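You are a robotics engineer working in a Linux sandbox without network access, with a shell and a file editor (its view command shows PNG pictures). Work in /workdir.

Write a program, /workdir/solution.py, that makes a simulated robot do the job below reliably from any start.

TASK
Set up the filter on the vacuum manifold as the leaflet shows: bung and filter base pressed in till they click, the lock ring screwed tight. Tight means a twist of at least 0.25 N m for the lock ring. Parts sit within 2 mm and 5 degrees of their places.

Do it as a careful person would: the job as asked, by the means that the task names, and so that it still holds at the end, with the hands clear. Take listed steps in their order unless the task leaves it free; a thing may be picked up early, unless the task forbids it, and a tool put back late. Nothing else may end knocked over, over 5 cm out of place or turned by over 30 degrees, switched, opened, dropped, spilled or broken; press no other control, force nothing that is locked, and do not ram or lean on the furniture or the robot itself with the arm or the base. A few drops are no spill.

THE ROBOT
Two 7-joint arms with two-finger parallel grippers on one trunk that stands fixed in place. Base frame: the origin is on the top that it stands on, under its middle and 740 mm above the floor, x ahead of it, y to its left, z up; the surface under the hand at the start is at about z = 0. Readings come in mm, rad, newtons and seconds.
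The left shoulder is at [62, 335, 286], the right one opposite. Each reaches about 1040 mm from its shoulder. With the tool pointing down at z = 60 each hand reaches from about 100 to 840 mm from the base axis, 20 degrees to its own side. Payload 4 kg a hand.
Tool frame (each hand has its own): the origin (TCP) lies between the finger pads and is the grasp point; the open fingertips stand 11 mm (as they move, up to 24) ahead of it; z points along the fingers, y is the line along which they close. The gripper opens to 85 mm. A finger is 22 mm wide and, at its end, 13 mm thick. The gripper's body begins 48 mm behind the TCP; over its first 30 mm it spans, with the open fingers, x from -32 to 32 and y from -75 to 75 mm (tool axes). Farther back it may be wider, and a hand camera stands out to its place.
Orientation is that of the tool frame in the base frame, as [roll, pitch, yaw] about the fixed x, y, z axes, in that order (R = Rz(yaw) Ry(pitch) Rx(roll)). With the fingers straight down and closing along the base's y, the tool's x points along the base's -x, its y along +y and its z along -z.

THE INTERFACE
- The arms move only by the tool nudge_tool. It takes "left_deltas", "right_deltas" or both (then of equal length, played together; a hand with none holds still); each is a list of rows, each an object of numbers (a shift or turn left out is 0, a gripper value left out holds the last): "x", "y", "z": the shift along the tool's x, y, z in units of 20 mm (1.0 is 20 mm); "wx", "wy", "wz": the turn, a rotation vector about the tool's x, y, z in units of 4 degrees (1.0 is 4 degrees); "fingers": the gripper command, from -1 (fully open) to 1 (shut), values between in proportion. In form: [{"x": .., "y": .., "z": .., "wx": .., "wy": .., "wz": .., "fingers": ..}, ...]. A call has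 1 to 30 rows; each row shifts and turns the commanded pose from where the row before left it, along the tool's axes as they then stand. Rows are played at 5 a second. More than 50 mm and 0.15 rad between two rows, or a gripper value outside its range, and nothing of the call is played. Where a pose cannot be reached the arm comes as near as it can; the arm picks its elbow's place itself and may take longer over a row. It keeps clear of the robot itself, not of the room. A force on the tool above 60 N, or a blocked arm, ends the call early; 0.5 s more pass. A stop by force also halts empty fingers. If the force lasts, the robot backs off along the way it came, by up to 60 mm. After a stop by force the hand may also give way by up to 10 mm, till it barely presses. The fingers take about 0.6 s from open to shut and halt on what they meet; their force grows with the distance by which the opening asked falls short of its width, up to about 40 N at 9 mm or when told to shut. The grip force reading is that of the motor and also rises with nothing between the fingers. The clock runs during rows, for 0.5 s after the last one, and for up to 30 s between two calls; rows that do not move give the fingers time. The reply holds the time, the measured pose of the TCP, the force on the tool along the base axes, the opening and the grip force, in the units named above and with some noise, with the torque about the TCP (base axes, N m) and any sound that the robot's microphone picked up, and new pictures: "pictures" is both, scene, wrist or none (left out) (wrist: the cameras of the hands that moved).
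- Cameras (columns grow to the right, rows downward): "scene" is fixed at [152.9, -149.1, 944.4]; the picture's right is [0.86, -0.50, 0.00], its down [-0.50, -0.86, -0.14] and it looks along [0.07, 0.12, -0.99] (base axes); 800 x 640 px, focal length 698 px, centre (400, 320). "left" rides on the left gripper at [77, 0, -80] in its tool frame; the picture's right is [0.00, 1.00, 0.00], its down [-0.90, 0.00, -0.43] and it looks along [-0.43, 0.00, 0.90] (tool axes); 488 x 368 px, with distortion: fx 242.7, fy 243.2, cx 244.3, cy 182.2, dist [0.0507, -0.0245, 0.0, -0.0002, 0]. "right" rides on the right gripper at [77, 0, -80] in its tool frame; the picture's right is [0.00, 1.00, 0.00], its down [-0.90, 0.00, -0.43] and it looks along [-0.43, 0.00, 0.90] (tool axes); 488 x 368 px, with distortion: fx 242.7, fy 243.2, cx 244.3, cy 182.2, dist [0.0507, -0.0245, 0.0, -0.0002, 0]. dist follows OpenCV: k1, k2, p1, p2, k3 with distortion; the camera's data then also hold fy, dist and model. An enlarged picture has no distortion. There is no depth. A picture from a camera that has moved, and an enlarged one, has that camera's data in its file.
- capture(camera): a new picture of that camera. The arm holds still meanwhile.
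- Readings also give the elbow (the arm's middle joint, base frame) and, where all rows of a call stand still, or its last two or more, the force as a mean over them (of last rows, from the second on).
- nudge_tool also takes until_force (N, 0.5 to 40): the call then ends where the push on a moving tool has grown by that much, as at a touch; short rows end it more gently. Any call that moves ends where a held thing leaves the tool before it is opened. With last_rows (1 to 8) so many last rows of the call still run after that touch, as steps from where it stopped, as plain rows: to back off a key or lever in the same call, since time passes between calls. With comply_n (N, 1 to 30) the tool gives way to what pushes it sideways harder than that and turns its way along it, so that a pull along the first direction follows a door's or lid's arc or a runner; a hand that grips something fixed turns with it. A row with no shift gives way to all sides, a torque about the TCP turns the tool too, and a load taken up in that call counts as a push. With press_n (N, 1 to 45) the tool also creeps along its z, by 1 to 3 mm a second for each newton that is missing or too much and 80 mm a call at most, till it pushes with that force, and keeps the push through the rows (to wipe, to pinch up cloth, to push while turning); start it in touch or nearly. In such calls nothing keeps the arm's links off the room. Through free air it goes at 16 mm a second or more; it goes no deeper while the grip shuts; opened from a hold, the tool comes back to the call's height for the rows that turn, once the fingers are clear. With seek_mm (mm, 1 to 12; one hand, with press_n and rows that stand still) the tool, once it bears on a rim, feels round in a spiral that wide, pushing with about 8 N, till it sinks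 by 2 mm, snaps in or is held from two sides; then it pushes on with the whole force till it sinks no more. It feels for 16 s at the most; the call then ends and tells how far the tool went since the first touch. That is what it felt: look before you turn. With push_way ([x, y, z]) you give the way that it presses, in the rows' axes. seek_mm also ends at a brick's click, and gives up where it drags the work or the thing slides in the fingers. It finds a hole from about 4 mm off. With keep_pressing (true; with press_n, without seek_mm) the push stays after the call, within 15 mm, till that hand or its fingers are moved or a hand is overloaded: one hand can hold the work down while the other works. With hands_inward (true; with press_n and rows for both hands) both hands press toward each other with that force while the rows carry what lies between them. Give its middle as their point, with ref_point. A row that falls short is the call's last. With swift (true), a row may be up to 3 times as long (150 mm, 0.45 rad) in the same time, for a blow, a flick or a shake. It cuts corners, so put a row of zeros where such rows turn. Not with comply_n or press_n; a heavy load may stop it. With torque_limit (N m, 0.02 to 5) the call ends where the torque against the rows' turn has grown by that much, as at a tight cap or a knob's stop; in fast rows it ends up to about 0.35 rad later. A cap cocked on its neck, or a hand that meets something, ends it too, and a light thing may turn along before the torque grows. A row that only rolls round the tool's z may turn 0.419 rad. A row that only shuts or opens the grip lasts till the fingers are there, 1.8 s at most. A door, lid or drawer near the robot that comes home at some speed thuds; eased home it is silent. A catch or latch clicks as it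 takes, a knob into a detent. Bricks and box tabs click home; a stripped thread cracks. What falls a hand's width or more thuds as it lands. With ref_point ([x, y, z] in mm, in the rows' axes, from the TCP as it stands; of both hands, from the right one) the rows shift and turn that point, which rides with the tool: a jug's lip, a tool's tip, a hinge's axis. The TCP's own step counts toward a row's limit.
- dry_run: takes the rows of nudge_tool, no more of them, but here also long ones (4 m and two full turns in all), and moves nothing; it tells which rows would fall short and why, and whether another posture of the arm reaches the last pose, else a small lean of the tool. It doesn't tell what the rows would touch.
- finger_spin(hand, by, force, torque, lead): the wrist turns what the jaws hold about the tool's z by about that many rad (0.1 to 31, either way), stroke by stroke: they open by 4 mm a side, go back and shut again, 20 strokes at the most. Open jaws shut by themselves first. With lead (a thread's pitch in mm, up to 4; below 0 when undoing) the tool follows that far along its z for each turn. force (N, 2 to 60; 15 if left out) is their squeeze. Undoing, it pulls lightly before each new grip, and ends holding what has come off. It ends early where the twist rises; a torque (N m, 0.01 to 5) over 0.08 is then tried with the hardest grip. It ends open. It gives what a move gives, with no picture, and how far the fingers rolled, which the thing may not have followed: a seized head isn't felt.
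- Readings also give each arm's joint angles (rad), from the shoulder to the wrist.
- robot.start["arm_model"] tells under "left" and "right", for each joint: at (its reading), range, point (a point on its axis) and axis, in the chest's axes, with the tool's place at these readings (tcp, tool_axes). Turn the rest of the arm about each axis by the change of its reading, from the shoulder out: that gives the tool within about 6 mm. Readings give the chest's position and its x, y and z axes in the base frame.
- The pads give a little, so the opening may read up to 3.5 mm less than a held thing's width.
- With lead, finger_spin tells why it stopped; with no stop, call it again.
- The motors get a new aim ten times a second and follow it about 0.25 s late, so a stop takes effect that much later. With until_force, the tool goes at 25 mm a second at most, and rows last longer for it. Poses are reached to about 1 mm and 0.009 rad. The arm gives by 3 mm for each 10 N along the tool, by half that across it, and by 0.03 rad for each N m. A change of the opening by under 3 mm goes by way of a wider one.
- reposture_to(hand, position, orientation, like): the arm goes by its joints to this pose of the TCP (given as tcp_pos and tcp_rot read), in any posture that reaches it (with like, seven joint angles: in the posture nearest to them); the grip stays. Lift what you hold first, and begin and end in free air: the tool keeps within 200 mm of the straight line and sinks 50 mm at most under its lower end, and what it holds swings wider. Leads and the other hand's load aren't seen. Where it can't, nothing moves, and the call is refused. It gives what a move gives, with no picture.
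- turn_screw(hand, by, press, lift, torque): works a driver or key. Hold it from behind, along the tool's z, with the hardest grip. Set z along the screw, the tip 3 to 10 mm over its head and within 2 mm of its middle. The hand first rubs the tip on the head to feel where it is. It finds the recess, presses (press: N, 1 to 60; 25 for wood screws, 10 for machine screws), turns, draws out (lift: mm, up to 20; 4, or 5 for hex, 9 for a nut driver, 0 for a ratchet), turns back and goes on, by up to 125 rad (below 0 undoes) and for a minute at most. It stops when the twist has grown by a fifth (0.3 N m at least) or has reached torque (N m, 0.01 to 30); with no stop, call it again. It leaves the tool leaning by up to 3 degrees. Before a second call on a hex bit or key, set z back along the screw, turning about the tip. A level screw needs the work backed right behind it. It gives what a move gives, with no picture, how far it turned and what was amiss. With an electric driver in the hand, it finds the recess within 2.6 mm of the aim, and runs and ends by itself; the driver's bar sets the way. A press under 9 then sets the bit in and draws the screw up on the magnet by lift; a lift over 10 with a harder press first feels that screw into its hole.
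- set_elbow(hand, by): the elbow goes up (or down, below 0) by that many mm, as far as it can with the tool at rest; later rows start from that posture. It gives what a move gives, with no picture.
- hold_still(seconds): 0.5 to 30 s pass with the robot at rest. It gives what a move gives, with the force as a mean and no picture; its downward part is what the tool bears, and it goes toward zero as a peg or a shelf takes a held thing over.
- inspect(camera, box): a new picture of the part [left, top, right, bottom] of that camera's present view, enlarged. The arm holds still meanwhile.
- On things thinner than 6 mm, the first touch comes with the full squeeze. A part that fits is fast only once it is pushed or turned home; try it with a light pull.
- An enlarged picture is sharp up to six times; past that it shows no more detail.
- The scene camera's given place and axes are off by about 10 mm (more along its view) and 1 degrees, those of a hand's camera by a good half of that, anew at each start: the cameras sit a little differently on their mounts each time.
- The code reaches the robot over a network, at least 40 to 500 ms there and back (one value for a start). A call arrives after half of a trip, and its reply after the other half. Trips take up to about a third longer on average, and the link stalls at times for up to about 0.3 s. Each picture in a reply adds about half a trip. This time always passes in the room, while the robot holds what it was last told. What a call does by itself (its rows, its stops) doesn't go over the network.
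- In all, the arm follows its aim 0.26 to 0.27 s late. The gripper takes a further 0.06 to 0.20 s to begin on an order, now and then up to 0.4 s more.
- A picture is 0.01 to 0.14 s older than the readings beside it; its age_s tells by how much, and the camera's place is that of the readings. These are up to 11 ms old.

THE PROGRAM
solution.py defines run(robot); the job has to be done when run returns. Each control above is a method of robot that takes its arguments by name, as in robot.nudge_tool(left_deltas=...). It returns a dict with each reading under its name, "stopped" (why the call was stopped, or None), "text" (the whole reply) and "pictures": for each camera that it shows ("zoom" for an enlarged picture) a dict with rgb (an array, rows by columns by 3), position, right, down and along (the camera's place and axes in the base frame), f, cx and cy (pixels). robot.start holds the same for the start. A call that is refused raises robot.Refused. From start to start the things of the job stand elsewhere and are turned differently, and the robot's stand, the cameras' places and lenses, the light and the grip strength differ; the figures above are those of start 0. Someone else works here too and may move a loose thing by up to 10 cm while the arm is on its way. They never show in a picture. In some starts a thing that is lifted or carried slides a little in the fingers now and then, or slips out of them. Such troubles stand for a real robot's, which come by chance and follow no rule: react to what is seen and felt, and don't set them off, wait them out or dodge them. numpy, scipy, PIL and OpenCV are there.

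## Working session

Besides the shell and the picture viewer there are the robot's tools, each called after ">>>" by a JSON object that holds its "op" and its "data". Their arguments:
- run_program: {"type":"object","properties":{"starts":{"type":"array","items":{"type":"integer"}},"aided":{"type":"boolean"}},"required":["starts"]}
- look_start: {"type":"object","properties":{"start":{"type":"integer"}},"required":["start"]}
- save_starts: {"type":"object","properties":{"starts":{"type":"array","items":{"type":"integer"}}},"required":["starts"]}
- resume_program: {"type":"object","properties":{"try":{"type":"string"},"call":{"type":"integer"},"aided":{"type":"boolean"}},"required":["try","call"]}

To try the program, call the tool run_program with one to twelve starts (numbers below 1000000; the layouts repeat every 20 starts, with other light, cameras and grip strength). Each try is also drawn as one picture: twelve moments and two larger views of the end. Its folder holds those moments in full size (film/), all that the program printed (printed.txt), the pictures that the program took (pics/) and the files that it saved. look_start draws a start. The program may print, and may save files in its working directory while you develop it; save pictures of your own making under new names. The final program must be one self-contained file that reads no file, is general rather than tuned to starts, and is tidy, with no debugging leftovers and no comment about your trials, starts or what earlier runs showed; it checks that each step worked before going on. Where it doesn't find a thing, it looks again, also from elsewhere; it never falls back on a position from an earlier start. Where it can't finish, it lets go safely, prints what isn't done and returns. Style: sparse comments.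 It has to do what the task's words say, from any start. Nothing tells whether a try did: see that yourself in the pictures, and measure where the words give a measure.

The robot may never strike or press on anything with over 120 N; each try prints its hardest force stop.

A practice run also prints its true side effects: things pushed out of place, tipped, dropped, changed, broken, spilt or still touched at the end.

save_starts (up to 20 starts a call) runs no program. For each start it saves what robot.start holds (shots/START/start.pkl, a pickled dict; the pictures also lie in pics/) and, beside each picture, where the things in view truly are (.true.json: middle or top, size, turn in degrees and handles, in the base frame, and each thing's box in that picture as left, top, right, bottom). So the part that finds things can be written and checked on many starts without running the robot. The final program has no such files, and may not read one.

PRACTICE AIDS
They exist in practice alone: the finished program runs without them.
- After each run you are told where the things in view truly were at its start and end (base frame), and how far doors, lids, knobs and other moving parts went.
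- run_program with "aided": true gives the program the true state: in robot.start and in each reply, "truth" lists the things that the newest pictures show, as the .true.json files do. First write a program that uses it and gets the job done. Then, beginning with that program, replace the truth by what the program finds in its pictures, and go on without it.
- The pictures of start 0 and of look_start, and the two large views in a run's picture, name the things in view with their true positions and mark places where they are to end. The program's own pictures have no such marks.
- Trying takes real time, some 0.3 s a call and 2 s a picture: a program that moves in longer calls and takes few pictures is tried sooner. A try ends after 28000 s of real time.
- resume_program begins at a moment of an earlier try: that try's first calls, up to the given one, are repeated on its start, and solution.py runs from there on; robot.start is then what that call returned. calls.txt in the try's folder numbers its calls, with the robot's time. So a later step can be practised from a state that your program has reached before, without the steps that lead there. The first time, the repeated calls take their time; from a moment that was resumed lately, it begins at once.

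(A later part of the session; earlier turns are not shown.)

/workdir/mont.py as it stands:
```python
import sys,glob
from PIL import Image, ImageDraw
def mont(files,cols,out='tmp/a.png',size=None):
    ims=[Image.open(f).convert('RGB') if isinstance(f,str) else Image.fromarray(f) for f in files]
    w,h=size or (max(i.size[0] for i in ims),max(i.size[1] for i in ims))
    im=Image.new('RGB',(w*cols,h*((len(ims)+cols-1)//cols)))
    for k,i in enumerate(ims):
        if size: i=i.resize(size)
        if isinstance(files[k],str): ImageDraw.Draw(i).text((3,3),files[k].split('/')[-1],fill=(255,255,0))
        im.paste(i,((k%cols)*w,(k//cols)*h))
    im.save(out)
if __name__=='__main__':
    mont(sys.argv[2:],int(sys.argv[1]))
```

```bash
cd /workdir && cat src/f_job.py
```

```text
# ---------------------------------------------------------------- the job

BENCH = np.array([(-20, -360), (600, 380)])
STATIONS = grid((140, -200), (400, 260), 230)
HEADINGS = range(0, 360, 15)
# Turns of the hand, and the port's place in the tool frame, for finding how a hand's camera sits.
SIGHTS = [(0, (20, 0, 190)), (-80, (20, 50, 170)), (-80, (0, -15, 70)), (0, (-20, 10, 55)), (80, (5, 10, 70)),
          (80, (25, -55, 170))]
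PECKS = [np.zeros(3)] + [leaning(a)[:, 0] * r for r, n in ((0.7, 6), (1.4, 10)) for a in np.arange(n) * 360 / n]
STROKE, RING_GRIP = 36.0, 26.0


def best_of(fits):
    return max(fits, key=lambda fit: fit[0])


class Job:
    def __init__(self, robot):
        self.link = Link(robot)
        self.arms = [Arm(self.link, side) for side in ("left", "right")]
        self.things, self.stack, self.scene_error = {}, [], np.zeros(3)
        self.planner = Planner(self.arms, self.things)
        self.travel = self.planner.travel
        self.axis, self.tight, self.heard_before = None, False, 0

    # Finding things

    def park(self, arm):
        place = (430, 440 * arm.outward, 410)
        if np.linalg.norm(arm.pose[:3, 3] - place) > 20:
            self.travel([Choice(arm, [pose(place, tool_axes(h * arm.outward))]) for h in (-60, -30, 0)], 85)

    def loose(self):
        return [name for name in PARTS if name not in self.stack]

    def places(self, name, spots):
        """Where the thing may rest, as (spots, floor): not behind the leaflet, and the disc also on its stand."""
        points = np.pad(spots, ((0, 0), (0, 1)))
        on_table, on_post = np.ones((2, len(spots)), bool)
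        if name != "leaflet" and "leaflet" in self.things:
            local = carried(np.linalg.inv(self.things["leaflet"]), points)
            on_table = (local[:, 0] < -5) | (abs(local[:, 1]) > 220)
        if name in PARTS and "stand" in self.things:
            on_post = SHAPES["stand"].blocks[0].placed(self.things["stand"]).gaps(points + UP * 15) < 8
            on_table &= ~on_post
        return [(spots[on_table], 0), (spots[on_post & (name == "disc")], POST_TOP)]

    def notice(self, view, names, area, wanted=None):
        """Looks for the things over the area; gives the names of those that it sees."""
        seen = []
        for name in names:
            shape = SHAPES[name]
            step = 1.2 * shape.spacing
            places = self.places(name, grid(*area, step))
            fit = view.fit(shape, self.things[name], reach=6) if name in self.things else (0, None)
            aside = name in self.things and name != wanted
            for tilts in (shape.tilts[:2], () if aside else shape.tilts[2:]):
                if tilts and (fit[0] < SURE or (name == wanted and name in PARTS and 0 in tilts)):
                    found = best_of(view.search(shape, spots, step, [floor], tilts) for spots, floor in places)
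                    fit = fit if aside and found[0] < SURE else best_of([fit, found])
            if fit[0] > SEEN:
                self.things[name] = fit[1]
                seen.append(name)
        return seen

    def survey(self, names, wanted=None):
        for arm in self.arms:
            self.park(arm)
        picture = self.link.zoom("scene")
        return self.notice(View(picture, shifted(camera_of(picture), -self.scene_error)), names, BENCH, wanted)

    def look_for(self, name, choices=()):
        """Brings a hand over the thing: by one of the choices or else from place to place; gives that arm."""
        names = ["stand"] + self.loose() if name in PARTS else [name]
        last = self.things[name][:2, 3] if name in self.things else STATIONS.mean(0)
        for spot in [None] * bool(choices) + sorted(STATIONS, key=lambda s: np.linalg.norm(s - last)):
            if spot is not None:
                arm = self.arms[int(spot[1] < 0)]
                self.park(self.arms[int(spot[1] >= 0)])
                choices = [Choice(arm, [pose((*spot, 290), tool_axes(h))]) for h in HEADINGS[::2]]
            arm = self.travel(choices, 85).arm
            under = at_height(arm.pose @ pose((15, 0, 0)), 0)[:3, 3]
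            if name in self.notice(arm.look(under), names, under[:2] + [[-170], [170]], name):
                return arm
            self.things.pop(name, None)
        raise Failed(f"the {name} is nowhere to be seen")

    def find_port(self):
        """Finds the port, and by it how the cameras really sit."""
        for arm in self.arms:
            arm.move([shifted(arm.pose, UP * 60)], opening=85)
        from_scene = "manifold" in self.survey(["leaflet", "manifold"])
        if not from_scene:
            self.look_for("manifold")
        first_guess = self.things["manifold"][:3, 3]
        port, sights = first_guess + UP * PORT_TOP, []
        for arm, other in (self.arms, self.arms[::-1]):
            self.park(other)
            ahead = heading_of(port - arm.points[1])
            for swing, place in SIGHTS:
                self.travel([Choice(arm, [pose(port, tool_axes(ahead + swing + more)) @ pose(-np.array(place))], abs(more))
                             for more in (0, -20, 20, -40, 40)])
                if not sights:
                    if not self.notice(arm.look(port, 150), ["manifold"], port[:2] + [[-60], [60]], "manifold"):
                        self.look_for("manifold")
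                    port = self.things["manifold"][:3, 3] + UP * PORT_TOP
                view = arm.look(port, 36)
                score, T = view.search(SHAPES["port"], grid(port[:2] - 18, port[:2] + 18, 1.5), 1.5, (-8, -4, 0, 4, 8))
                if T is not None:
                    score, T = view.fit(SHAPES["port"], T, (50, 50, 30, 1e-4, 1e-4, 1), reach=1.2)
                if score > SEEN:
                    sights.append((arm, arm.pose, unit(T[:3, 3] + UP * PORT_TOP - view.eye) @ view.axes))
                    port, misses = self.adjust_cameras(port, sights)
            if not sights or sum(s[0] is arm and miss < 0.6 for s, miss in zip(sights, misses)) < 4:
                raise Failed(f"the {arm.side} hand doesn't see the port well")
        self.axis = port * (1, 1, 0)
        self.things["port"], self.things["manifold"] = pose(self.axis), pose(self.axis, self.things["manifold"][:3, :3])
        self.scene_error = (first_guess - self.axis) * from_scene
        if "leaflet" in self.things:
            self.things["leaflet"] = shifted(self.things["leaflet"], -self.scene_error)

    def adjust_cameras(self, port, sights):
        """Sets the cameras' mount errors so that all lines of sight meet in the port; gives it and how far each misses."""
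        def misses(x):
            for arm, error in zip(self.arms, x[2:].reshape(2, 6)):
                arm.mount_error = pose(4 * error[:3], turn(0.007 * error[3:]))
            seen = [(carried(np.linalg.inv(T @ arm.mount @ arm.mount_error), np.r_[x[:2], PORT_TOP]), way)
                    for arm, T, way in sights]
            return np.array([np.cross(point, way) for point, way in seen])

        x = least_squares(lambda x: np.r_[misses(x).ravel() / 0.1, x[2:]], np.r_[port[:2], np.zeros(12)],
                          loss="soft_l1", f_scale=2).x
        return np.r_[x[:2], PORT_TOP], np.linalg.norm(misses(x), axis=1)

    # Handling parts

    def grips(self, name, arms):
        """The choices for taking the part as it lies, each with a stop over it and the grip."""
        T, part = self.things[name], PARTS[name]
        tilt, along = tilt_of(T), heading_of(T[:3, 2])
        if tilt < 45:
            grips = [pose(carried(T, UP * (part.hold - 20)) + UP * 20, tool_axes(h)) for h in HEADINGS]
        else:
            leans = (product(HEADINGS[::2], (-30, -45, 45, 60)) if tilt > 135 else
                     [(along, -30), (along, -45), (along + 180, 45), (along + 180, 60)])
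            point = carried(T, UP * part.waists[int(tilt > 135)])
            grips = [pose(point, tool_axes(*lean)) @ pose(UP * -15) for lean in leans]
        return [Choice(arm, [at_height(G, SHAPES[name].span(T)[1] + 48), G]) for G in grips for arm in arms]

    def near_stack(self, name):
        on_stack = np.linalg.norm(self.things[name][:2, 3] - self.axis[:2]) < 20
        return [name] + ["port", *self.stack] * int(on_stack)

    def take(self, name):
        shape = SHAPES[name]
        opening = 2 * shape.radius + 14
        self.survey(["stand"] + self.loose(), name)
        choices = []
        if name in self.things:
            over = at_height(pose(shape.centre(self.things[name])), 250)[:3, 3]
            choices = [Choice(arm, [pose(over, tool_axes(h))]) for arm in self.arms for h in HEADINGS]
            with suppress(Failed):
                best = self.planner.plan(self.grips(name, self.arms), opening, self.near_stack(name))[0]
                choices = [c._replace(cost=angle_between(best.stops[0], c.stops[0]) / 5) for c in choices if c.arm is best.arm]
        arm = self.look_for(name, choices)
        stops = self.travel(self.grips(name, [arm]), opening, self.near_stack(name)).stops
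        expected = self.things[name]
        score, T = arm.look(shape.centre(expected), np.hypot(shape.radius, shape.height / 2) + 10).fit(shape, expected)
        if score < SEEN:
            raise Failed(f"the {name} is no longer where it was")
        self.things[name] = T
        over, G = (T @ np.linalg.inv(expected) @ stop for stop in stops)
        for share in (0.3, 0.8, 1, 1):
            arm.move([between(over, G, share)], stride=5, until_force=5)
        arm.fingers(0)
        if not 1.4 * shape.radius < arm.read("opening") < 2 * shape.radius + 3:
            arm.fingers(opening)
            raise Failed(f"the fingers missed the {name}")
        held = np.linalg.inv(arm.pose) @ T
        arm.load, arm.grip = name, pose(held[:3, 3] * (1, 0, 1), turn([0, np.arctan2(held[0, 2], held[2, 2]), 0]))
        del self.things[name]
        arm.move([shifted(arm.pose, UP * 15)], stride=5)
        arm.move([shifted(arm.pose, UP * 70)])
        return arm

    def gauge_grip(self, arm):
        """Looks how the part now sits in the fingers."""
        shape, T = SHAPES[arm.load], arm.pose @ arm.grip
        view = arm.look(shape.centre(T), np.hypot(shape.radius, shape.height / 2) + 15)
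        score, T = best_of(view.fit(shape, shifted(T, UP * -slid), (1, 0.3, 3, 1e-4, 0.01, 1e-4), 2, arm.pose[:3, :3])
                           for slid in range(0, 13, 2))
        if score > SEEN:
            arm.grip = np.linalg.inv(arm.pose) @ T

    def holding(self, arm, foot, spin=0, along=UP):
        """The hand's pose that puts the held part's foot there, with its axis turned the shortest way to along."""
        axes = (arm.pose @ arm.grip)[:3, :3]
        swing = unit(np.cross(axes[:, 2], along)) * np.arccos(np.clip(axes[:, 2] @ along, -1, 1))
        return pose(foot, leaning(spin) @ turn(swing) @ axes) @ np.linalg.inv(arm.grip)

    def let_go(self, arm, push=0.0):
        """Takes the load off the part, opens and goes up."""
        name, arm.load = arm.load, None
        self.things[name] = arm.pose @ arm.grip
        arm.shift(np.r_[0.3 * arm.force[:2], 0.3 * max(push, 0)])
        arm.fingers(2 * SHAPES[name].radius + 12)
        arm.move([at_height(arm.pose, max(arm.pose[2, 3], SHAPES[name].span(self.things[name])[1]) + 45)], stride=15)

    def put_down(self, arm):
        """Sets the held part on a free spot, a quarter turn nearer to upright if it isn't."""
        shape = SHAPES[arm.load]
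        self.gauge_grip(arm)
        along = UP if tilt_of(arm.pose @ arm.grip) < 135 else -unit(arm.pose[:3, 2] * (1, 1, 0))
        spots = np.pad(grid((140, -220), (460, 220), 20), ((0, 0), (0, 1)))
        room = np.min([block.gaps(spots + UP * 5) for block in self.planner.blocks()[1:]], axis=0)
        choices = []
        for _ in range(5):
            spot = spots[(np.minimum(room, 130) - np.linalg.norm(spots - (arm.pose[:3, 3] * (1, 1, 0)), axis=1) / 10).argmax()]
            for spin in HEADINGS[::2]:
                G = self.holding(arm, spot, spin, along)
                G = shifted(G, spot - shape.centre(G @ arm.grip) * (1, 1, 0) - UP * shape.span(G @ arm.grip)[0])
                choices.append(Choice(arm, [shifted(G, UP * 90), G], 0.2 * max(110 - room[(spots == spot).all(1)][0], 0)))
            room[np.linalg.norm(spots - spot, axis=1) < 70] = 0
        G = self.travel(choices).stops[-1]
        for gap in (15, 5):
            arm.move([shifted(G, UP * gap)], stride=5, until_force=4)
        self.sink(arm, G[2, 3] - 6, lambda: 1.5)
        self.let_go(arm)

    def sink(self, arm, z, limit):
        """Lowers the hand toward z, giving way sideways, till it pushes with limit(); gives that push."""
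        tare, force, touching = arm.force, np.zeros(3), False
        for _ in range(60):
            left = arm.pose[2, 3] - z
            if left < 0.2 or force[2] > limit():
                break
            give = 0.25 * force[:2] * (np.linalg.norm(force[:2]) > 0.6)
            if touching or left < 4:
                stopped = arm.shift(np.r_[give, -0.7])
            else:
                stopped = arm.shift(np.r_[give, -min(left - 3.5, 12)], stride=1, until_force=2.5)
            arm.check_load()
            force = arm.force - tare
            touching = stopped or force[2] > 1
        return force[2]

    def put_on(self, arm):
        name = arm.load
        part = PARTS[name]
        # The ring is let go a little over its thread, where the palm comes near the funnel's rim.
        foot = self.axis + UP * (part.seat + 9.5 * (name == "ring"))
        homes = [self.holding(arm, foot, spin) for spin in HEADINGS]
        self.travel([Choice(arm, [shifted(G, UP * (part.entry + 45)), G]) for G in homes], touching=["port", *self.stack])
        heard = len(self.link.sounds)
        for k, peck in enumerate(PECKS):
            if k % 6 == 0:
                arm.move([self.holding(arm, foot + UP * (part.entry + 45))], stride=10)
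                self.gauge_grip(arm)
            home = self.holding(arm, foot + peck)
            for gap in (20, 11, 6, 3.5, 2)[3 * bool(k % 6):]:
                arm.move([shifted(home, UP * (part.entry + gap))], stride=5, until_force=3)

            def entered():
                return arm.pose[2, 3] - home[2, 3] < part.entry - 2.2

            push = self.sink(arm, home[2, 3] - 1.5 - 3 * part.clicks, lambda: 8 if entered() and part.clicks else 3.5)
            if entered() and ("snap" in self.link.sounds[heard:] if part.clicks else arm.pose[2, 3] - home[2, 3] < 3):
                break
            arm.move([shifted(home, UP * (part.entry + 6))], stride=3)
        else:
            raise Failed(f"the {name} doesn't go on")
        self.let_go(arm, push)
        if not self.sits(arm, name, part.seat):
            raise Failed(f"the {name} doesn't sit right")
        self.stack.append(name)

    def sits(self, arm, name, z):
        """Looks whether the part stands straight on the stack, with its foot at z."""
        top = max(SHAPES[n].span(self.things[n])[1] for n in [name] + self.stack)
        choices = [Choice(arm, [pose(self.axis + UP * (top + 45), tool_axes(h)) @ pose((45, 0, 0))]) for h in HEADINGS]
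        shape = SHAPES[name].above(PARTS[name].hidden)
        for _ in range(3):
            self.travel(choices, 85)
            view = arm.look(self.axis + UP * (z + (shape.height + PARTS[name].hidden) / 2), 50)
            score, T = best_of(view.fit(shape, pose(self.axis + UP * (z + more)), (0.3, 0.3, 5, 0.01, 0.01, 1e-3), 1.5)
                               for more in range(0, 11, 2))
            if score > SEEN:
                self.things[name] = T
                if abs(T[2, 3] - z) < 1.8 and tilt_of(T) < 4:
                    return True
            choices = [c for c in choices if angle_between(c.stops[0], arm.pose) > 50]
        return False

    def add_part(self):
        arm = self.take(self.loose()[0])
        tilt = tilt_of(arm.pose @ arm.grip)
        # The base would hardly stay standing on its stem, so it goes from lying straight into the bung.
        if tilt < 45 or (tilt < 135 and arm.load == "base"):
            self.put_on(arm)
        else:
            self.put_down(arm)

    # Screwing

    def from_side(self, heading, tilt, z, back):
        return pose(self.axis + UP * z - leaning(heading)[:, 0] * back, tool_axes(heading, tilt))

    def screwed(self, T, degrees):
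        """The pose after a right-hand turn down the stack's thread."""
        return pose(self.axis - UP * PITCH * degrees / 360, leaning(-degrees)) @ shifted(T, -self.axis)

    def side_grips(self, arms, tilts, z, back, swings=()):
        """The choices for reaching in at the stack, each arm from its own side, which leaves room for the other."""
        choices = []
        for arm, heading, tilt in product(arms, range(80, 201, 6), tilts):
            G = self.from_side(-arm.outward * heading, tilt, z, back)
            stops = [G @ pose(UP * -75), G, *(self.screwed(G, swing) for swing in swings)]
            choices.append(Choice(arm, stops, abs(tilt - tilts[0]) + abs(heading - 105) / 4))
        return choices

    def reach_in(self, choices, opening):
        arm, stops, _ = self.travel(choices, opening, ["port", *self.stack])
        for share in (0.4, 0.8, 1, 1):
            arm.move([between(*stops[:2], share)], stride=5, until_force=5)
        return arm, stops[1]

    def back_out(self, arm, opening):
        arm.fingers(opening)
        arm.move([arm.pose @ pose(UP * -75)], stride=10)

    def twist(self, arm, holder):
        """The twist between the two hands, about the stack."""
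        return (arm.read("moment")[2] - holder.read("moment")[2]) / 2

    def screw(self, arm, holder, start):
        """Turns the ring stroke by stroke, gently till it binds and then by degrees till it is tight."""
        z, binding = self.things["ring"][2, 3], False
        for _ in range(45):
            begin = at_height(start, z + RING_GRIP)
            arm.move([self.screwed(begin, angle_between(begin, arm.pose) * k) for k in (0.75, 0.5, 0.25, 0)], opening=66)
            arm.move([begin])
            arm.fingers(0 if binding else 53)
            if not 50 < arm.read("opening") < 61:
                raise Failed("the fingers missed the ring")
            if binding:
                for _ in range(20):
                    arm.play([self.screwed(arm.pose, 1)], rest=3)
                    if self.twist(arm, holder) > TWIST:
                        arm.play([], rest=3)
                        if self.twist(arm, holder) > TWIST - 0.04:
                            return
                binding = False
            else:
                binding = arm.play([self.screwed(arm.pose, a) for a in np.linspace(0, STROKE, 19)[1:]], torque_limit=0.18)
                binding = binding or self.twist(arm, holder) > 0.18
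                z = max(z - PITCH * angle_between(begin, arm.pose) / 360, RING_HOME)
            arm.fingers(66)
        raise Failed("the ring doesn't get tight")

    def tighten(self):
        """One hand holds the base, which would turn along, while the other screws the ring down."""
        for arm in self.arms:
            self.park(arm)
        holder, _ = self.reach_in(self.side_grips(self.arms, (72, 65), 90, 10), 64)
        arm, = (a for a in self.arms if a is not holder)
        strokes = self.side_grips([arm], (58, 52), RING_HOME + RING_GRIP + 3, 10, np.linspace(0, STROKE, 4))
        try:
            holder.fingers(0)
            if not 42 < holder.read("opening") < 51:
                raise Failed("the fingers missed the base")
            _, start = self.reach_in(strokes, 72)
            try:
                self.screw(arm, holder, start)
            finally:
                self.back_out(arm, 72)
            self.park(arm)
            holder.shift(UP * 0)
            holder.shift(UP * 0.3 * self.sink(holder, holder.pose[2, 3] - 8, lambda: 8))
        finally:
            self.back_out(holder, 64)
        self.tight = self.sits(holder, "ring", RING_HOME)
        if not self.tight:
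            raise Failed("the ring isn't down on its thread")

    def latched(self):
        """A latch snaps as it takes and pops as it lets go."""
        return self.link.sounds.count("snap") - self.link.sounds.count("pop") >= 2

    def click_bung(self):
        """Pinches the bung's head under the base, eases it up and presses it in again."""
        arm, grip = self.reach_in(self.side_grips(self.arms, (60,), 80, back=24), 46)
        try:
            arm.fingers(0)
            if not 29 < arm.read("opening") < 36:
                raise Failed("the fingers missed the bung")
            arm.shift(UP * 3, stride=1)
            push = self.sink(arm, grip[2, 3] - 6, lambda: 6)
            arm.shift(np.r_[0.3 * arm.force[:2], 0.2 * push])
        finally:
            self.back_out(arm, 46)
        if not self.latched():
            raise Failed("the bung didn't click")

    # The order of things

    def clear_hands(self):
        for arm in self.arms:
            if arm.load:
                self.put_down(arm)
            self.park(arm)

    def next_step(self):
        if self.axis is None:
            return self.find_port
        if self.loose():
            return self.add_part
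        if not self.tight:
            return self.tighten
        return None if self.latched() else self.click_bung

    def do(self):
        troubles = 0
        for _ in range(40):
            step = self.next_step()
            try:
                self.clear_hands()
                if step is None:
                    break
                step()
            except (Failed, self.link.robot.Refused) as trouble:
                print(f"Trouble: {trouble}.")
                troubles += 1
                if troubles > 10:
                    break
        undone = ([f"the {name} isn't on" for name in self.loose()] + ["the ring isn't tight"] * (not self.tight)
                  + ["the bung or the base isn't clicked in"] * (not self.latched()))
        print("Not done: " + "; ".join(undone) + "." if undone else "The filter is set up.")


def run(robot):
    Job(robot).do()
```

```bash
cd /workdir && cat dev.py build.py ed.py fake.py t13.py; ls runs | tail -20; ls shots
```

```text
# ---- dev
import time, pickle, sys
np.set_printoptions(precision=2, suppress=True, linewidth=200)
NM={'bung':'rubber bung','base':'filter base','disc':'sintered filter disc','funnel':'filter funnel','ring':'lock ring','stand':'filter parts stand','leaflet':'filter leaflet'}
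DEV={'n':0,'job':None,'truth':{},'pic':0}
def LOG(*a):
    j=DEV['job']; open('log.txt','a').write(f"[{DEV['n']} {j.link.reading['time'] if j else 0:.0f}s cpu{time.process_time():.0f}] "+' '.join(map(str,a))+'\n')
_call=Link.call
def call(self,control,**k):
    DEV['n']+=1
    try: r=_call(self,control,**k)
    except self.robot.Refused as e: LOG('REFUSED',control,e); raise
    ex=[l[:150] for l in r['text'].split('\n') if not l.startswith(('time','left_','right_','chest','left joints','right joints','hardest','stops so','truth','taken'))]
    if ex and control!='inspect': LOG('   !',ex)
    if control=='inspect': DEV['pic']+=1
    for t in r.get('truth',[]) or []: DEV['truth'][t['name']]=t
    return r
Link.call=call
def tru(name):
    t=DEV['truth'].get(NM.get(name)); return (t['centre'],t['tilt']) if t else ''
_vi=View.__init__
def vi(self,picture,camera): _vi(self,picture,camera); self.id=DEV['n']; self.rgb=picture['rgb']; self.camera=camera; self.picture=picture; self.last=None
View.__init__=vi
def snap(v,items,tag):
    im=np.ascontiguousarray(np.asarray(v.rgb)[...,::-1]).copy()
    for sh,T in items:
        if T is None: continue
        for u in v.project(sh.outline(T,v.eye)[0]): cv2.circle(im,tuple(np.rint(u).astype(int).tolist()),1,(255,0,255),-1)
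    cv2.imwrite(f'v{v.id:04d}_{tag}.jpg',im)
    pickle.dump((v.camera,[T for _,T in items],DEV['truth'],[(a.pose,a.grip) for a in DEV['job'].arms]),open(f'v{v.id:04d}_{tag}.pkl','wb'))
def nameof(shape): return next((n for n,s in SHAPES.items() if s is shape or (s.paint==shape.paint and s.height==shape.height and n in PARTS)),'?')
_fit=View.fit; _search=View.search
def search(self,shape,*a,**k):
    DEV['quiet']=True; t=time.process_time(); r=_search(self,shape,*a,**k); DEV['quiet']=False; n=nameof(shape)
    if r[0]>0.2: LOG(f'   search {n} {r[0]:.2f}',shape.centre(r[1]),f'tilt {tilt_of(r[1]):.0f} {time.process_time()-t:.1f}s',tru(n))
    return r
def fit(self,shape,T,leeway=RESTING,*a,**k):
    r=_fit(self,shape,T,leeway,*a,**k); n=nameof(shape)
    if not DEV.get('quiet'):
        if r[0]>0.2: LOG(f'   fit {n} {r[0]:.2f}',shape.centre(r[1]),'moved',shape.centre(r[1])-shape.centre(T),f'tilt {tilt_of(r[1]):.1f}',tru(n))
        if not DEV.get('noticing') and (self.last is None or r[0]>self.last): self.last=r[0]; snap(self,[(shape,r[1])],n)
    return r
View.search=search; View.fit=fit
_notice=Job.notice
def notice(self,view,names,*a,**k):
    DEV['noticing']=True; r=_notice(self,view,names,*a,**k); DEV['noticing']=False
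    LOG('  noticed',r); snap(view,[(SHAPES[n],self.things[n]) for n in r],'notice'); return r
Job.notice=notice
def wrap(cls,name,show=None):
    f=getattr(cls,name)
    def g(self,*a,**k):
        if show is None: LOG(name,*[x.side if isinstance(x,Arm) else x for x in a if isinstance(x,(Arm,str))])
        t=time.process_time()
        try: r=f(self,*a,**k)
        except Failed as e: LOG('FAILED in',name,e); raise
        if show: LOG(' ',name,show(self,r,*a),f'{time.process_time()-t:.1f}s')
        return r
    setattr(cls,name,g)
for n in('find_port','take','put_on','put_down','tighten','click_bung','let_go','screw','back_out'): wrap(Job,n)
def desc(T): return f"{T[:3,3].round(0)} h{heading_of(np.cross(T[:3,1],-UP)):.0f} t{np.degrees(np.arcsin(np.clip(T[2,0],-1,1))):.0f}"
wrap(Planner,'plan',lambda s,r,*a:f"{r[0].arm.side} {desc(r[0].stops[0])} way {['J' if isinstance(w,Posture) else round(w[2,3]) for w in r[1]]} from q {r[0].arm.read('joint angles')}")
wrap(Job,'adjust_cameras',lambda s,r,*a:f"{r[0]} miss {r[1]} "+' '.join(f"{x.mount_error[:3,3]} {np.degrees(turn_of(x.mount_error[:3,:3]))}" for x in s.arms))
wrap(Job,'sits',lambda s,r,arm,n,z:f"{n} {r} {s.things[n][:3,3]-s.axis-UP*z} tilt {tilt_of(s.things[n]):.1f}")
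wrap(Job,'sink',lambda s,r,arm,z,l:f"push {r:.1f} at {arm.pose[:3,3]} over {arm.pose[2,3]-z:.1f} F {arm.force}"+(f" foot-axis {(arm.pose@arm.grip)[:3,3]-s.axis}" if arm.load else ''))
_gg=Job.gauge_grip
def gg(self,arm):
    a=arm.grip; _gg(self,arm); LOG('  gauge',arm.load,'foot',a[:3,3],'->',arm.grip[:3,3],f'turned {angle_between(a,arm.grip):.1f}')
Job.gauge_grip=gg
wrap(Arm,'fingers',lambda s,r,o:f"{s.side} {o:.0f} -> {s.read('opening')} {s.read('grasp_force')} at {s.pose[:3,3]} F {s.force}")
_tw=Job.twist
def tw(self,arm,holder):
    r=_tw(self,arm,holder); LOG(f'   twist {r:.2f}',arm.read('moment'),holder.read('moment'),desc(arm.pose),arm.force,holder.read('force')); return r
Job.twist=tw
_shift=Arm.shift
def shift(self,by,*a,**k):
    r=_shift(self,by,*a,**k); LOG('     shift',np.array(by),'->',self.pose[:3,3],self.force,'STOP' if r else ''); return r
Arm.shift=shift
_ns=Job.next_step
def ns(self):
    pickle.dump((self.things,self.stack,self.scene_error,self.axis,self.tight,self.link.sounds,[(a.mount,a.mount_error,a.load,a.grip) for a in self.arms]),open(f"state{DEV['n']:04d}.pkl",'wb'))
    LOG('=== step; stack',self.stack,self.link.sounds); return _ns(self)
Job.next_step=ns
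def run(robot):
    j=Job(robot); DEV['job']=j
    if RESUME:
        DEV['n']=RESUME[0]; st=pickle.loads(RESUME[1]); j.things.update(st[0]); j.stack,j.scene_error,j.axis,j.tight,j.link.sounds=st[1:6]
        for a,s in zip(j.arms,st[6]): a.mount,a.mount_error,a.load,a.grip=s
    try: j.do()
    finally: print('sounds',j.link.sounds,'calls',DEV['n'],'pics',DEV['pic'],'cpu',round(time.process_time()),'time',j.link.reading['time'])
import sys,glob
s=''.join(open(f).read() for f in sorted(glob.glob('src/*.py')))
if len(sys.argv)>1:
    s+=open('dev.py').read()
    if len(sys.argv)>2:
        f=glob.glob(f'runs/{sys.argv[2]}*/state{int(sys.argv[3]):04d}.pkl')[0]; s+=f"RESUME=({sys.argv[3]},{open(f,'rb').read()!r})\n"
    else: s+="RESUME=None\n"
open('solution.py','w').write(s); compile(s,'solution.py','exec')
def sub(f,*pairs):
    s=open(f).read()
    for a,b in pairs:
        assert s.count(a)==1,(f,a,s.count(a)); s=s.replace(a,b)
    open(f,'w').write(s)
from tv import *
class Fake:
    """kinematics only"""
    class Refused(Exception): pass
    def __init__(s,i): s.start,s.T=start(i); s.r=dict(s.start); s.cmd={}
    def bind(s,j): s.arms={a.side:a for a in j.arms}; s.cmd={k:a.pose for k,a in s.arms.items()}
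    def set(s,h,T,q):
        s.cmd[h]=T; s.r.update({h+'_tcp_pos':T[:3,3],h+'_tcp_rot':Rotation.from_matrix(T[:3,:3]).as_euler('xyz'),h+'_joint angles':q})
    def nudge_tool(s,**k):
        h='left' if 'left_deltas' in k else 'right'; a=s.arms[h]; T=s.cmd[h]; q=np.array(s.r[h+'_joint angles'])
        for r in k[h+'_deltas']:
            T=T@pose([20*r.get(x,0) for x in 'xyz'],turn([np.radians(4*r.get('w'+x,0)) for x in 'xyz'])); q=a.solve(q,T)
            if a.margin(q)<0: print('  LIMIT',h,q)
            if 'fingers' in r: s.r[h+'_opening']=max((1-r['fingers'])*42.5,s.width)
        s.set(h,T,q); return dict(s.r,text='',stopped=None)
    width=0
    def reposture_to(s,hand,position,orientation,like):
        s.set(hand,pose(position,Rotation.from_euler('xyz',orientation).as_matrix()),np.array(like)); return dict(s.r,text='',stopped=None)
def desc(T): return f"h{heading_of(np.cross(T[:3,1],-UP)):.0f}/t{np.degrees(np.arcsin(np.clip(T[2,0],-1,1))):.0f}"
def setup(i):
    r=Fake(i); j=Job(r); r.bind(j); th=pickle.load(open(f'tmp/things{i}.pkl','rb')); T=r.T
    off=np.r_[SHAPES['stand'].centre(th['stand'])[:2]-T[NM['stand']]['centre'][:2],0]
    L=T[NM['leaflet']]; A=leaning(L['yaw']+90); j.things['leaflet']=pose(np.r_[L['centre'][:2],0]-A[:,0]*96.5,A)
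    j.things['manifold']=shifted(th['manifold'],-off); j.things['stand']=shifted(th['stand'],-off); j.axis=j.things['manifold'][:3,3]; j.things['port']=pose(j.axis)
    for n in PARTS: j.things[n]=SHAPES[n].resting(np.array(T[NM[n]]['centre'][:2]),0,180*(n=='base' and i==5),38*(n=='disc'))
    return r,j
from fake import *
for i in map(int,sys.argv[1:]):
    r,j=setup(i); t=time.time(); out=f'{i} port {j.axis[:2].round()} '
    try:
        for a in j.arms: j.park(a)
        for n in PARTS: j.things[n]=pose(j.axis+UP*PARTS[n].seat); j.stack.append(n)
        h,G=j.reach_in(j.side_grips(j.arms,(72,65),90,10),64); h.fingers(47); out+=f'hold {h.side} {desc(G)} m{h.margin(h.read("joint angles")):.2f} '
        arm,=(a for a in j.arms if a is not h)
        strokes=j.side_grips([arm],(58,52),RING_HOME+RING_GRIP+3,10,np.linspace(0,STROKE,4))
        _,G=j.reach_in(strokes,72); gaps=[];ms=[]
        for k in range(10):
            arm.move([j.screwed(shifted(G,-3*UP),STROKE/9*k)]); B=arm.balls(arm.read('joint angles'),hand_balls(66),arm.pose); O=j.planner.others(arm); gaps.append((cdist(B[:,:3],O[:,:3])-B[:,3:]-O[:,3]).min()); ms.append(arm.margin(arm.read('joint angles')))
        out+=f'screw {desc(G)} gap {min(gaps):.0f} m{min(ms):.2f} '
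        j.back_out(arm,72); j.park(arm); j.back_out(h,64); j.park(h)
        a,G=j.reach_in(j.side_grips(j.arms,(60,),80,back=24),46); out+=f'click {a.side} {desc(G)}'
    except Failed as e: out+='FAILED '+str(e)
    print(out,f'{time.time()-t:.0f}s',flush=True)
021_start36
022_start36
023_start36
024_start36
025_start36
026_start36
027_start36
028_start36
029_start36
030_start36
031_start36
032_start36
033_start36
034_start36
035_start20
035_start36
036_start20
036_start25
036_start26
036_start36
0
1
10
11
12
13
14
15
16
17
18
19
2
3
4
5
6
7
8
9
```

```bash
cd /workdir && ls runs/036_start25 | head -30; grep -v '^\[[^]]*\]  *\(shift\|fit\|search\)' runs/036_start25/log.txt | cut -c1-220 | head -30; cat tv.py
```

```text
calls.txt
film
film.png
log.txt
pics
printed.txt
solution.py
state0000.pkl
state0004.pkl
state0005.pkl
state0006.pkl
state0007.pkl
state0008.pkl
state0009.pkl
state0010.pkl
state0011.pkl
state0012.pkl
state0013.pkl
[0 0s cpu1] === step; stack [] []
[0 0s cpu1]   plan left [430. 440. 410.] h0 t0 way [410, 'J', 410] from q [ 0.1   0.53  0.79  1.33 -0.37  1.43 -2.47] 0.4s
[3 13s cpu1]   plan right [ 430. -440.  410.] h60 t0 way [410] from q [ 0.83  0.37  0.    1.2  -0.    1.57  2.32] 0.3s
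[4 17s cpu1]    ! ['the right forearm leant on something, up to 57 N', 'stopped in row 14 (right hand): the arm was blocked (forearm on something outside); the commanded pose is now the measured one']
[4 17s cpu1] === step; stack [] []
[4 17s cpu2]   plan right [ 430. -440.  410.] h60 t0 way [410] from q [ 0.43  0.08  0.33  1.49 -0.04  1.57  1.65] 0.3s
[5 18s cpu2]    ! ['the right forearm leant on something, up to 62 N', 'stopped in row 2 (right hand): the arm was blocked (forearm on something outside); the commanded pose is now the measured one']
[5 18s cpu2] === step; stack [] []
[5 18s cpu2]   plan right [ 430. -440.  410.] h60 t0 way [410] from q [ 0.42  0.08  0.33  1.49 -0.04  1.57  1.62] 0.3s
[6 20s cpu2]    ! ['the right forearm leant on something, up to 61 N', 'stopped in row 2 (right hand): the arm was blocked (forearm on something outside); the commanded pose is now the measured one']
[6 20s cpu2] === step; stack [] []
[6 20s cpu2]   plan right [ 430. -440.  410.] h60 t0 way [410] from q [ 0.42  0.08  0.33  1.5  -0.04  1.58  1.61] 0.3s
[7 21s cpu2]    ! ['the right forearm leant on something, up to 78 N', 'stopped in row 2 (right hand): the arm was blocked (forearm on something outside); the commanded pose is now the measured one']
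[7 21s cpu2] === step; stack [] []
[7 21s cpu3]   plan right [ 430. -440.  410.] h60 t0 way [410] from q [ 0.42  0.08  0.33  1.49 -0.04  1.58  1.59] 0.3s
[8 22s cpu3]    ! ['the right forearm leant on something, up to 60 N', 'stopped in row 2 (right hand): the arm was blocked (forearm on something outside); the commanded pose is now the measured one']
[8 22s cpu3] === step; stack [] []
[8 22s cpu3]   plan right [ 430. -440.  410.] h60 t0 way [410] from q [ 0.41  0.08  0.32  1.5  -0.04  1.59  1.58] 0.3s
[9 24s cpu3]    ! ['the right forearm leant on something, up to 60 N', 'stopped in row 2 (right hand): the arm was blocked (forearm on something outside); the commanded pose is now the measured one']
[9 24s cpu3] === step; stack [] []
[9 24s cpu3]   plan right [ 430. -440.  410.] h60 t0 way [410] from q [ 0.41  0.08  0.32  1.5  -0.05  1.59  1.57] 0.3s
[10 25s cpu3]    ! ['the right forearm leant on something, up to 59 N', 'stopped in row 2 (right hand): the arm was blocked (forearm on something outside); the commanded pose is now the measured one']
[10 25s cpu3] === step; stack [] []
[10 25s cpu3]   plan right [ 430. -440.  410.] h60 t0 way [410] from q [ 0.41  0.08  0.31  1.5  -0.05  1.59  1.56] 0.3s
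[11 26s cpu3]    ! ['the right forearm leant on something, up to 57 N', 'stopped in row 2 (right hand): the arm was blocked (forearm on something outside); the commanded pose is now the measured one']
[11 26s cpu3] === step; stack [] []
[11 26s cpu4]   plan right [ 430. -440.  410.] h60 t0 way [410] from q [ 0.41  0.08  0.31  1.5  -0.05  1.6   1.55] 0.3s
[12 28s cpu4]    ! ['the right forearm leant on something, up to 57 N', 'stopped in row 2 (right hand): the arm was blocked (forearm on something outside); the commanded pose is now the measured one']
[12 28s cpu4] === step; stack [] []
[12 28s cpu4]   plan right [ 430. -440.  410.] h60 t0 way [410] from q [ 0.4   0.08  0.31  1.5  -0.05  1.6   1.55] 0.4s
import pickle,json,glob,time,sys
exec(''.join(open(f).read() for f in sorted(glob.glob('src/*.py'))))
from mont import mont
np.set_printoptions(precision=2,suppress=True,linewidth=200)
NM={'bung':'rubber bung','base':'filter base','disc':'sintered filter disc','funnel':'filter funnel','ring':'lock ring','stand':'filter parts stand','leaflet':'filter leaflet'}
def draw(v,rgb,items,k=1):
    im=cv2.resize(np.ascontiguousarray(rgb),None,fx=k,fy=k,interpolation=cv2.INTER_CUBIC)
    for n,T in items:
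        if T is None: continue
        for u in v.project((SHAPES[n] if isinstance(n,str) else n).outline(T,v.eye)[0]): cv2.circle(im,tuple(np.rint((u+.5)*k-.5).astype(int).tolist()),1 if k>1 else 0,(255,0,255),-1)
    return im
def loadpic(f):
    d=json.load(open(f.replace('.png','.json'))); d['rgb']=cv2.imread(f)[...,::-1]; return d
def start(i):
    st=pickle.load(open(f'shots/{i}/start.pkl','rb')); T={}
    for f in glob.glob(f'shots/{i}/pics/*.true.json'):
        for t in json.load(open(f))['things']: T[t['name']]=t
    return st,T
def saved(run,pat):
    for f in sorted(glob.glob(f'runs/{run}*/v*_{pat}.pkl')):
        d=f.rsplit('/',1)[0]; n=int(f.rsplit('/',1)[1][1:5]); cam,Ts,truth,arms=pickle.load(open(f,'rb'))
        calls=[int(l.split()[0]) for l in open(d+'/calls.txt') if 'inspect' in l]; g=sorted(glob.glob(f'{d}/pics/*_zoom.png'),key=lambda x:int(x.split('/')[-1].split('_')[0]))
        yield n,loadpic(g[calls.index(n)-len(calls)]),cam,Ts,truth,arms
class R:
    class Refused(Exception): pass
def job(i):
    r=R(); r.start=start(i%20)[0]; return Job(r)
```

```bash
cd /workdir && grep -v '^\[[^]]*\]  *\(fit\|search\)' runs/036_start26/log.txt | cut -c1-200 | awk '/take$/{n++} n>=5' | head -70
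```

```text
(no output)
```

```bash
cd /workdir && grep -n 'take\|put_on\|put_down\|FAILED\|tighten\|click' runs/036_start26/log.txt | cut -c1-150 | head -50
```

```text
64:[34 92s cpu30] take bung
91:[39 112s cpu45] FAILED in plan there is no free way for the hand
92:[39 112s cpu45] FAILED in take there is no free way for the hand
95:[40 119s cpu45] take bung
116:[52 153s cpu61] put_on right
143:[73 191s cpu66] take base
163:[85 217s cpu75] put_on right
205:[113 267s cpu79] take disc
213:[114 267s cpu81] FAILED in plan there is no free way for the hand
222:[125 293s cpu86] put_on left
249:[145 329s cpu91] take funnel
266:[159 369s cpu109] put_on right
294:[179 404s cpu113] take ring
309:[191 430s cpu122] put_on left
612:[532 1163s cpu129] FAILED in put_on the ring doesn't go on
614:[532 1163s cpu129] put_down left
618:[535 1172s cpu132] FAILED in put_down the left hand didn't get there (stopped in row 2 (left hand): the force on the tool changed by as much as wa
620:[535 1172s cpu132] put_down left
624:[538 1176s cpu134] FAILED in put_down the left hand didn't get there (stopped in row 2 (left hand): the force on the tool changed by as much as wa
626:[538 1176s cpu134] put_down left
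630:[541 1181s cpu136] FAILED in put_down the left hand didn't get there (stopped in row 2 (left hand): the force on the tool changed by as much as wa
632:[541 1181s cpu136] put_down left
636:[544 1185s cpu138] FAILED in put_down the left hand didn't get there (stopped in row 2 (left hand): the force on the tool changed by as much as wa
638:[544 1185s cpu138] put_down left
642:[547 1189s cpu140] FAILED in put_down the left hand didn't get there (stopped in row 2 (left hand): the force on the tool changed by as much as wa
644:[547 1189s cpu140] put_down left
648:[550 1194s cpu143] FAILED in put_down the left hand didn't get there (stopped in row 2 (left hand): the force on the tool changed by as much as wa
650:[550 1194s cpu143] put_down left
654:[553 1198s cpu145] FAILED in put_down the left hand didn't get there (stopped in row 2 (left hand): the force on the tool changed by as much as wa
656:[553 1198s cpu145] put_down left
660:[556 1202s cpu147] FAILED in put_down the left hand didn't get there (stopped in row 2 (left hand): the force on the tool changed by as much as wa
662:[556 1202s cpu147] put_down left
666:[559 1206s cpu149] FAILED in put_down the left hand didn't get there (stopped in row 2 (left hand): the force on the tool changed by as much as wa
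```

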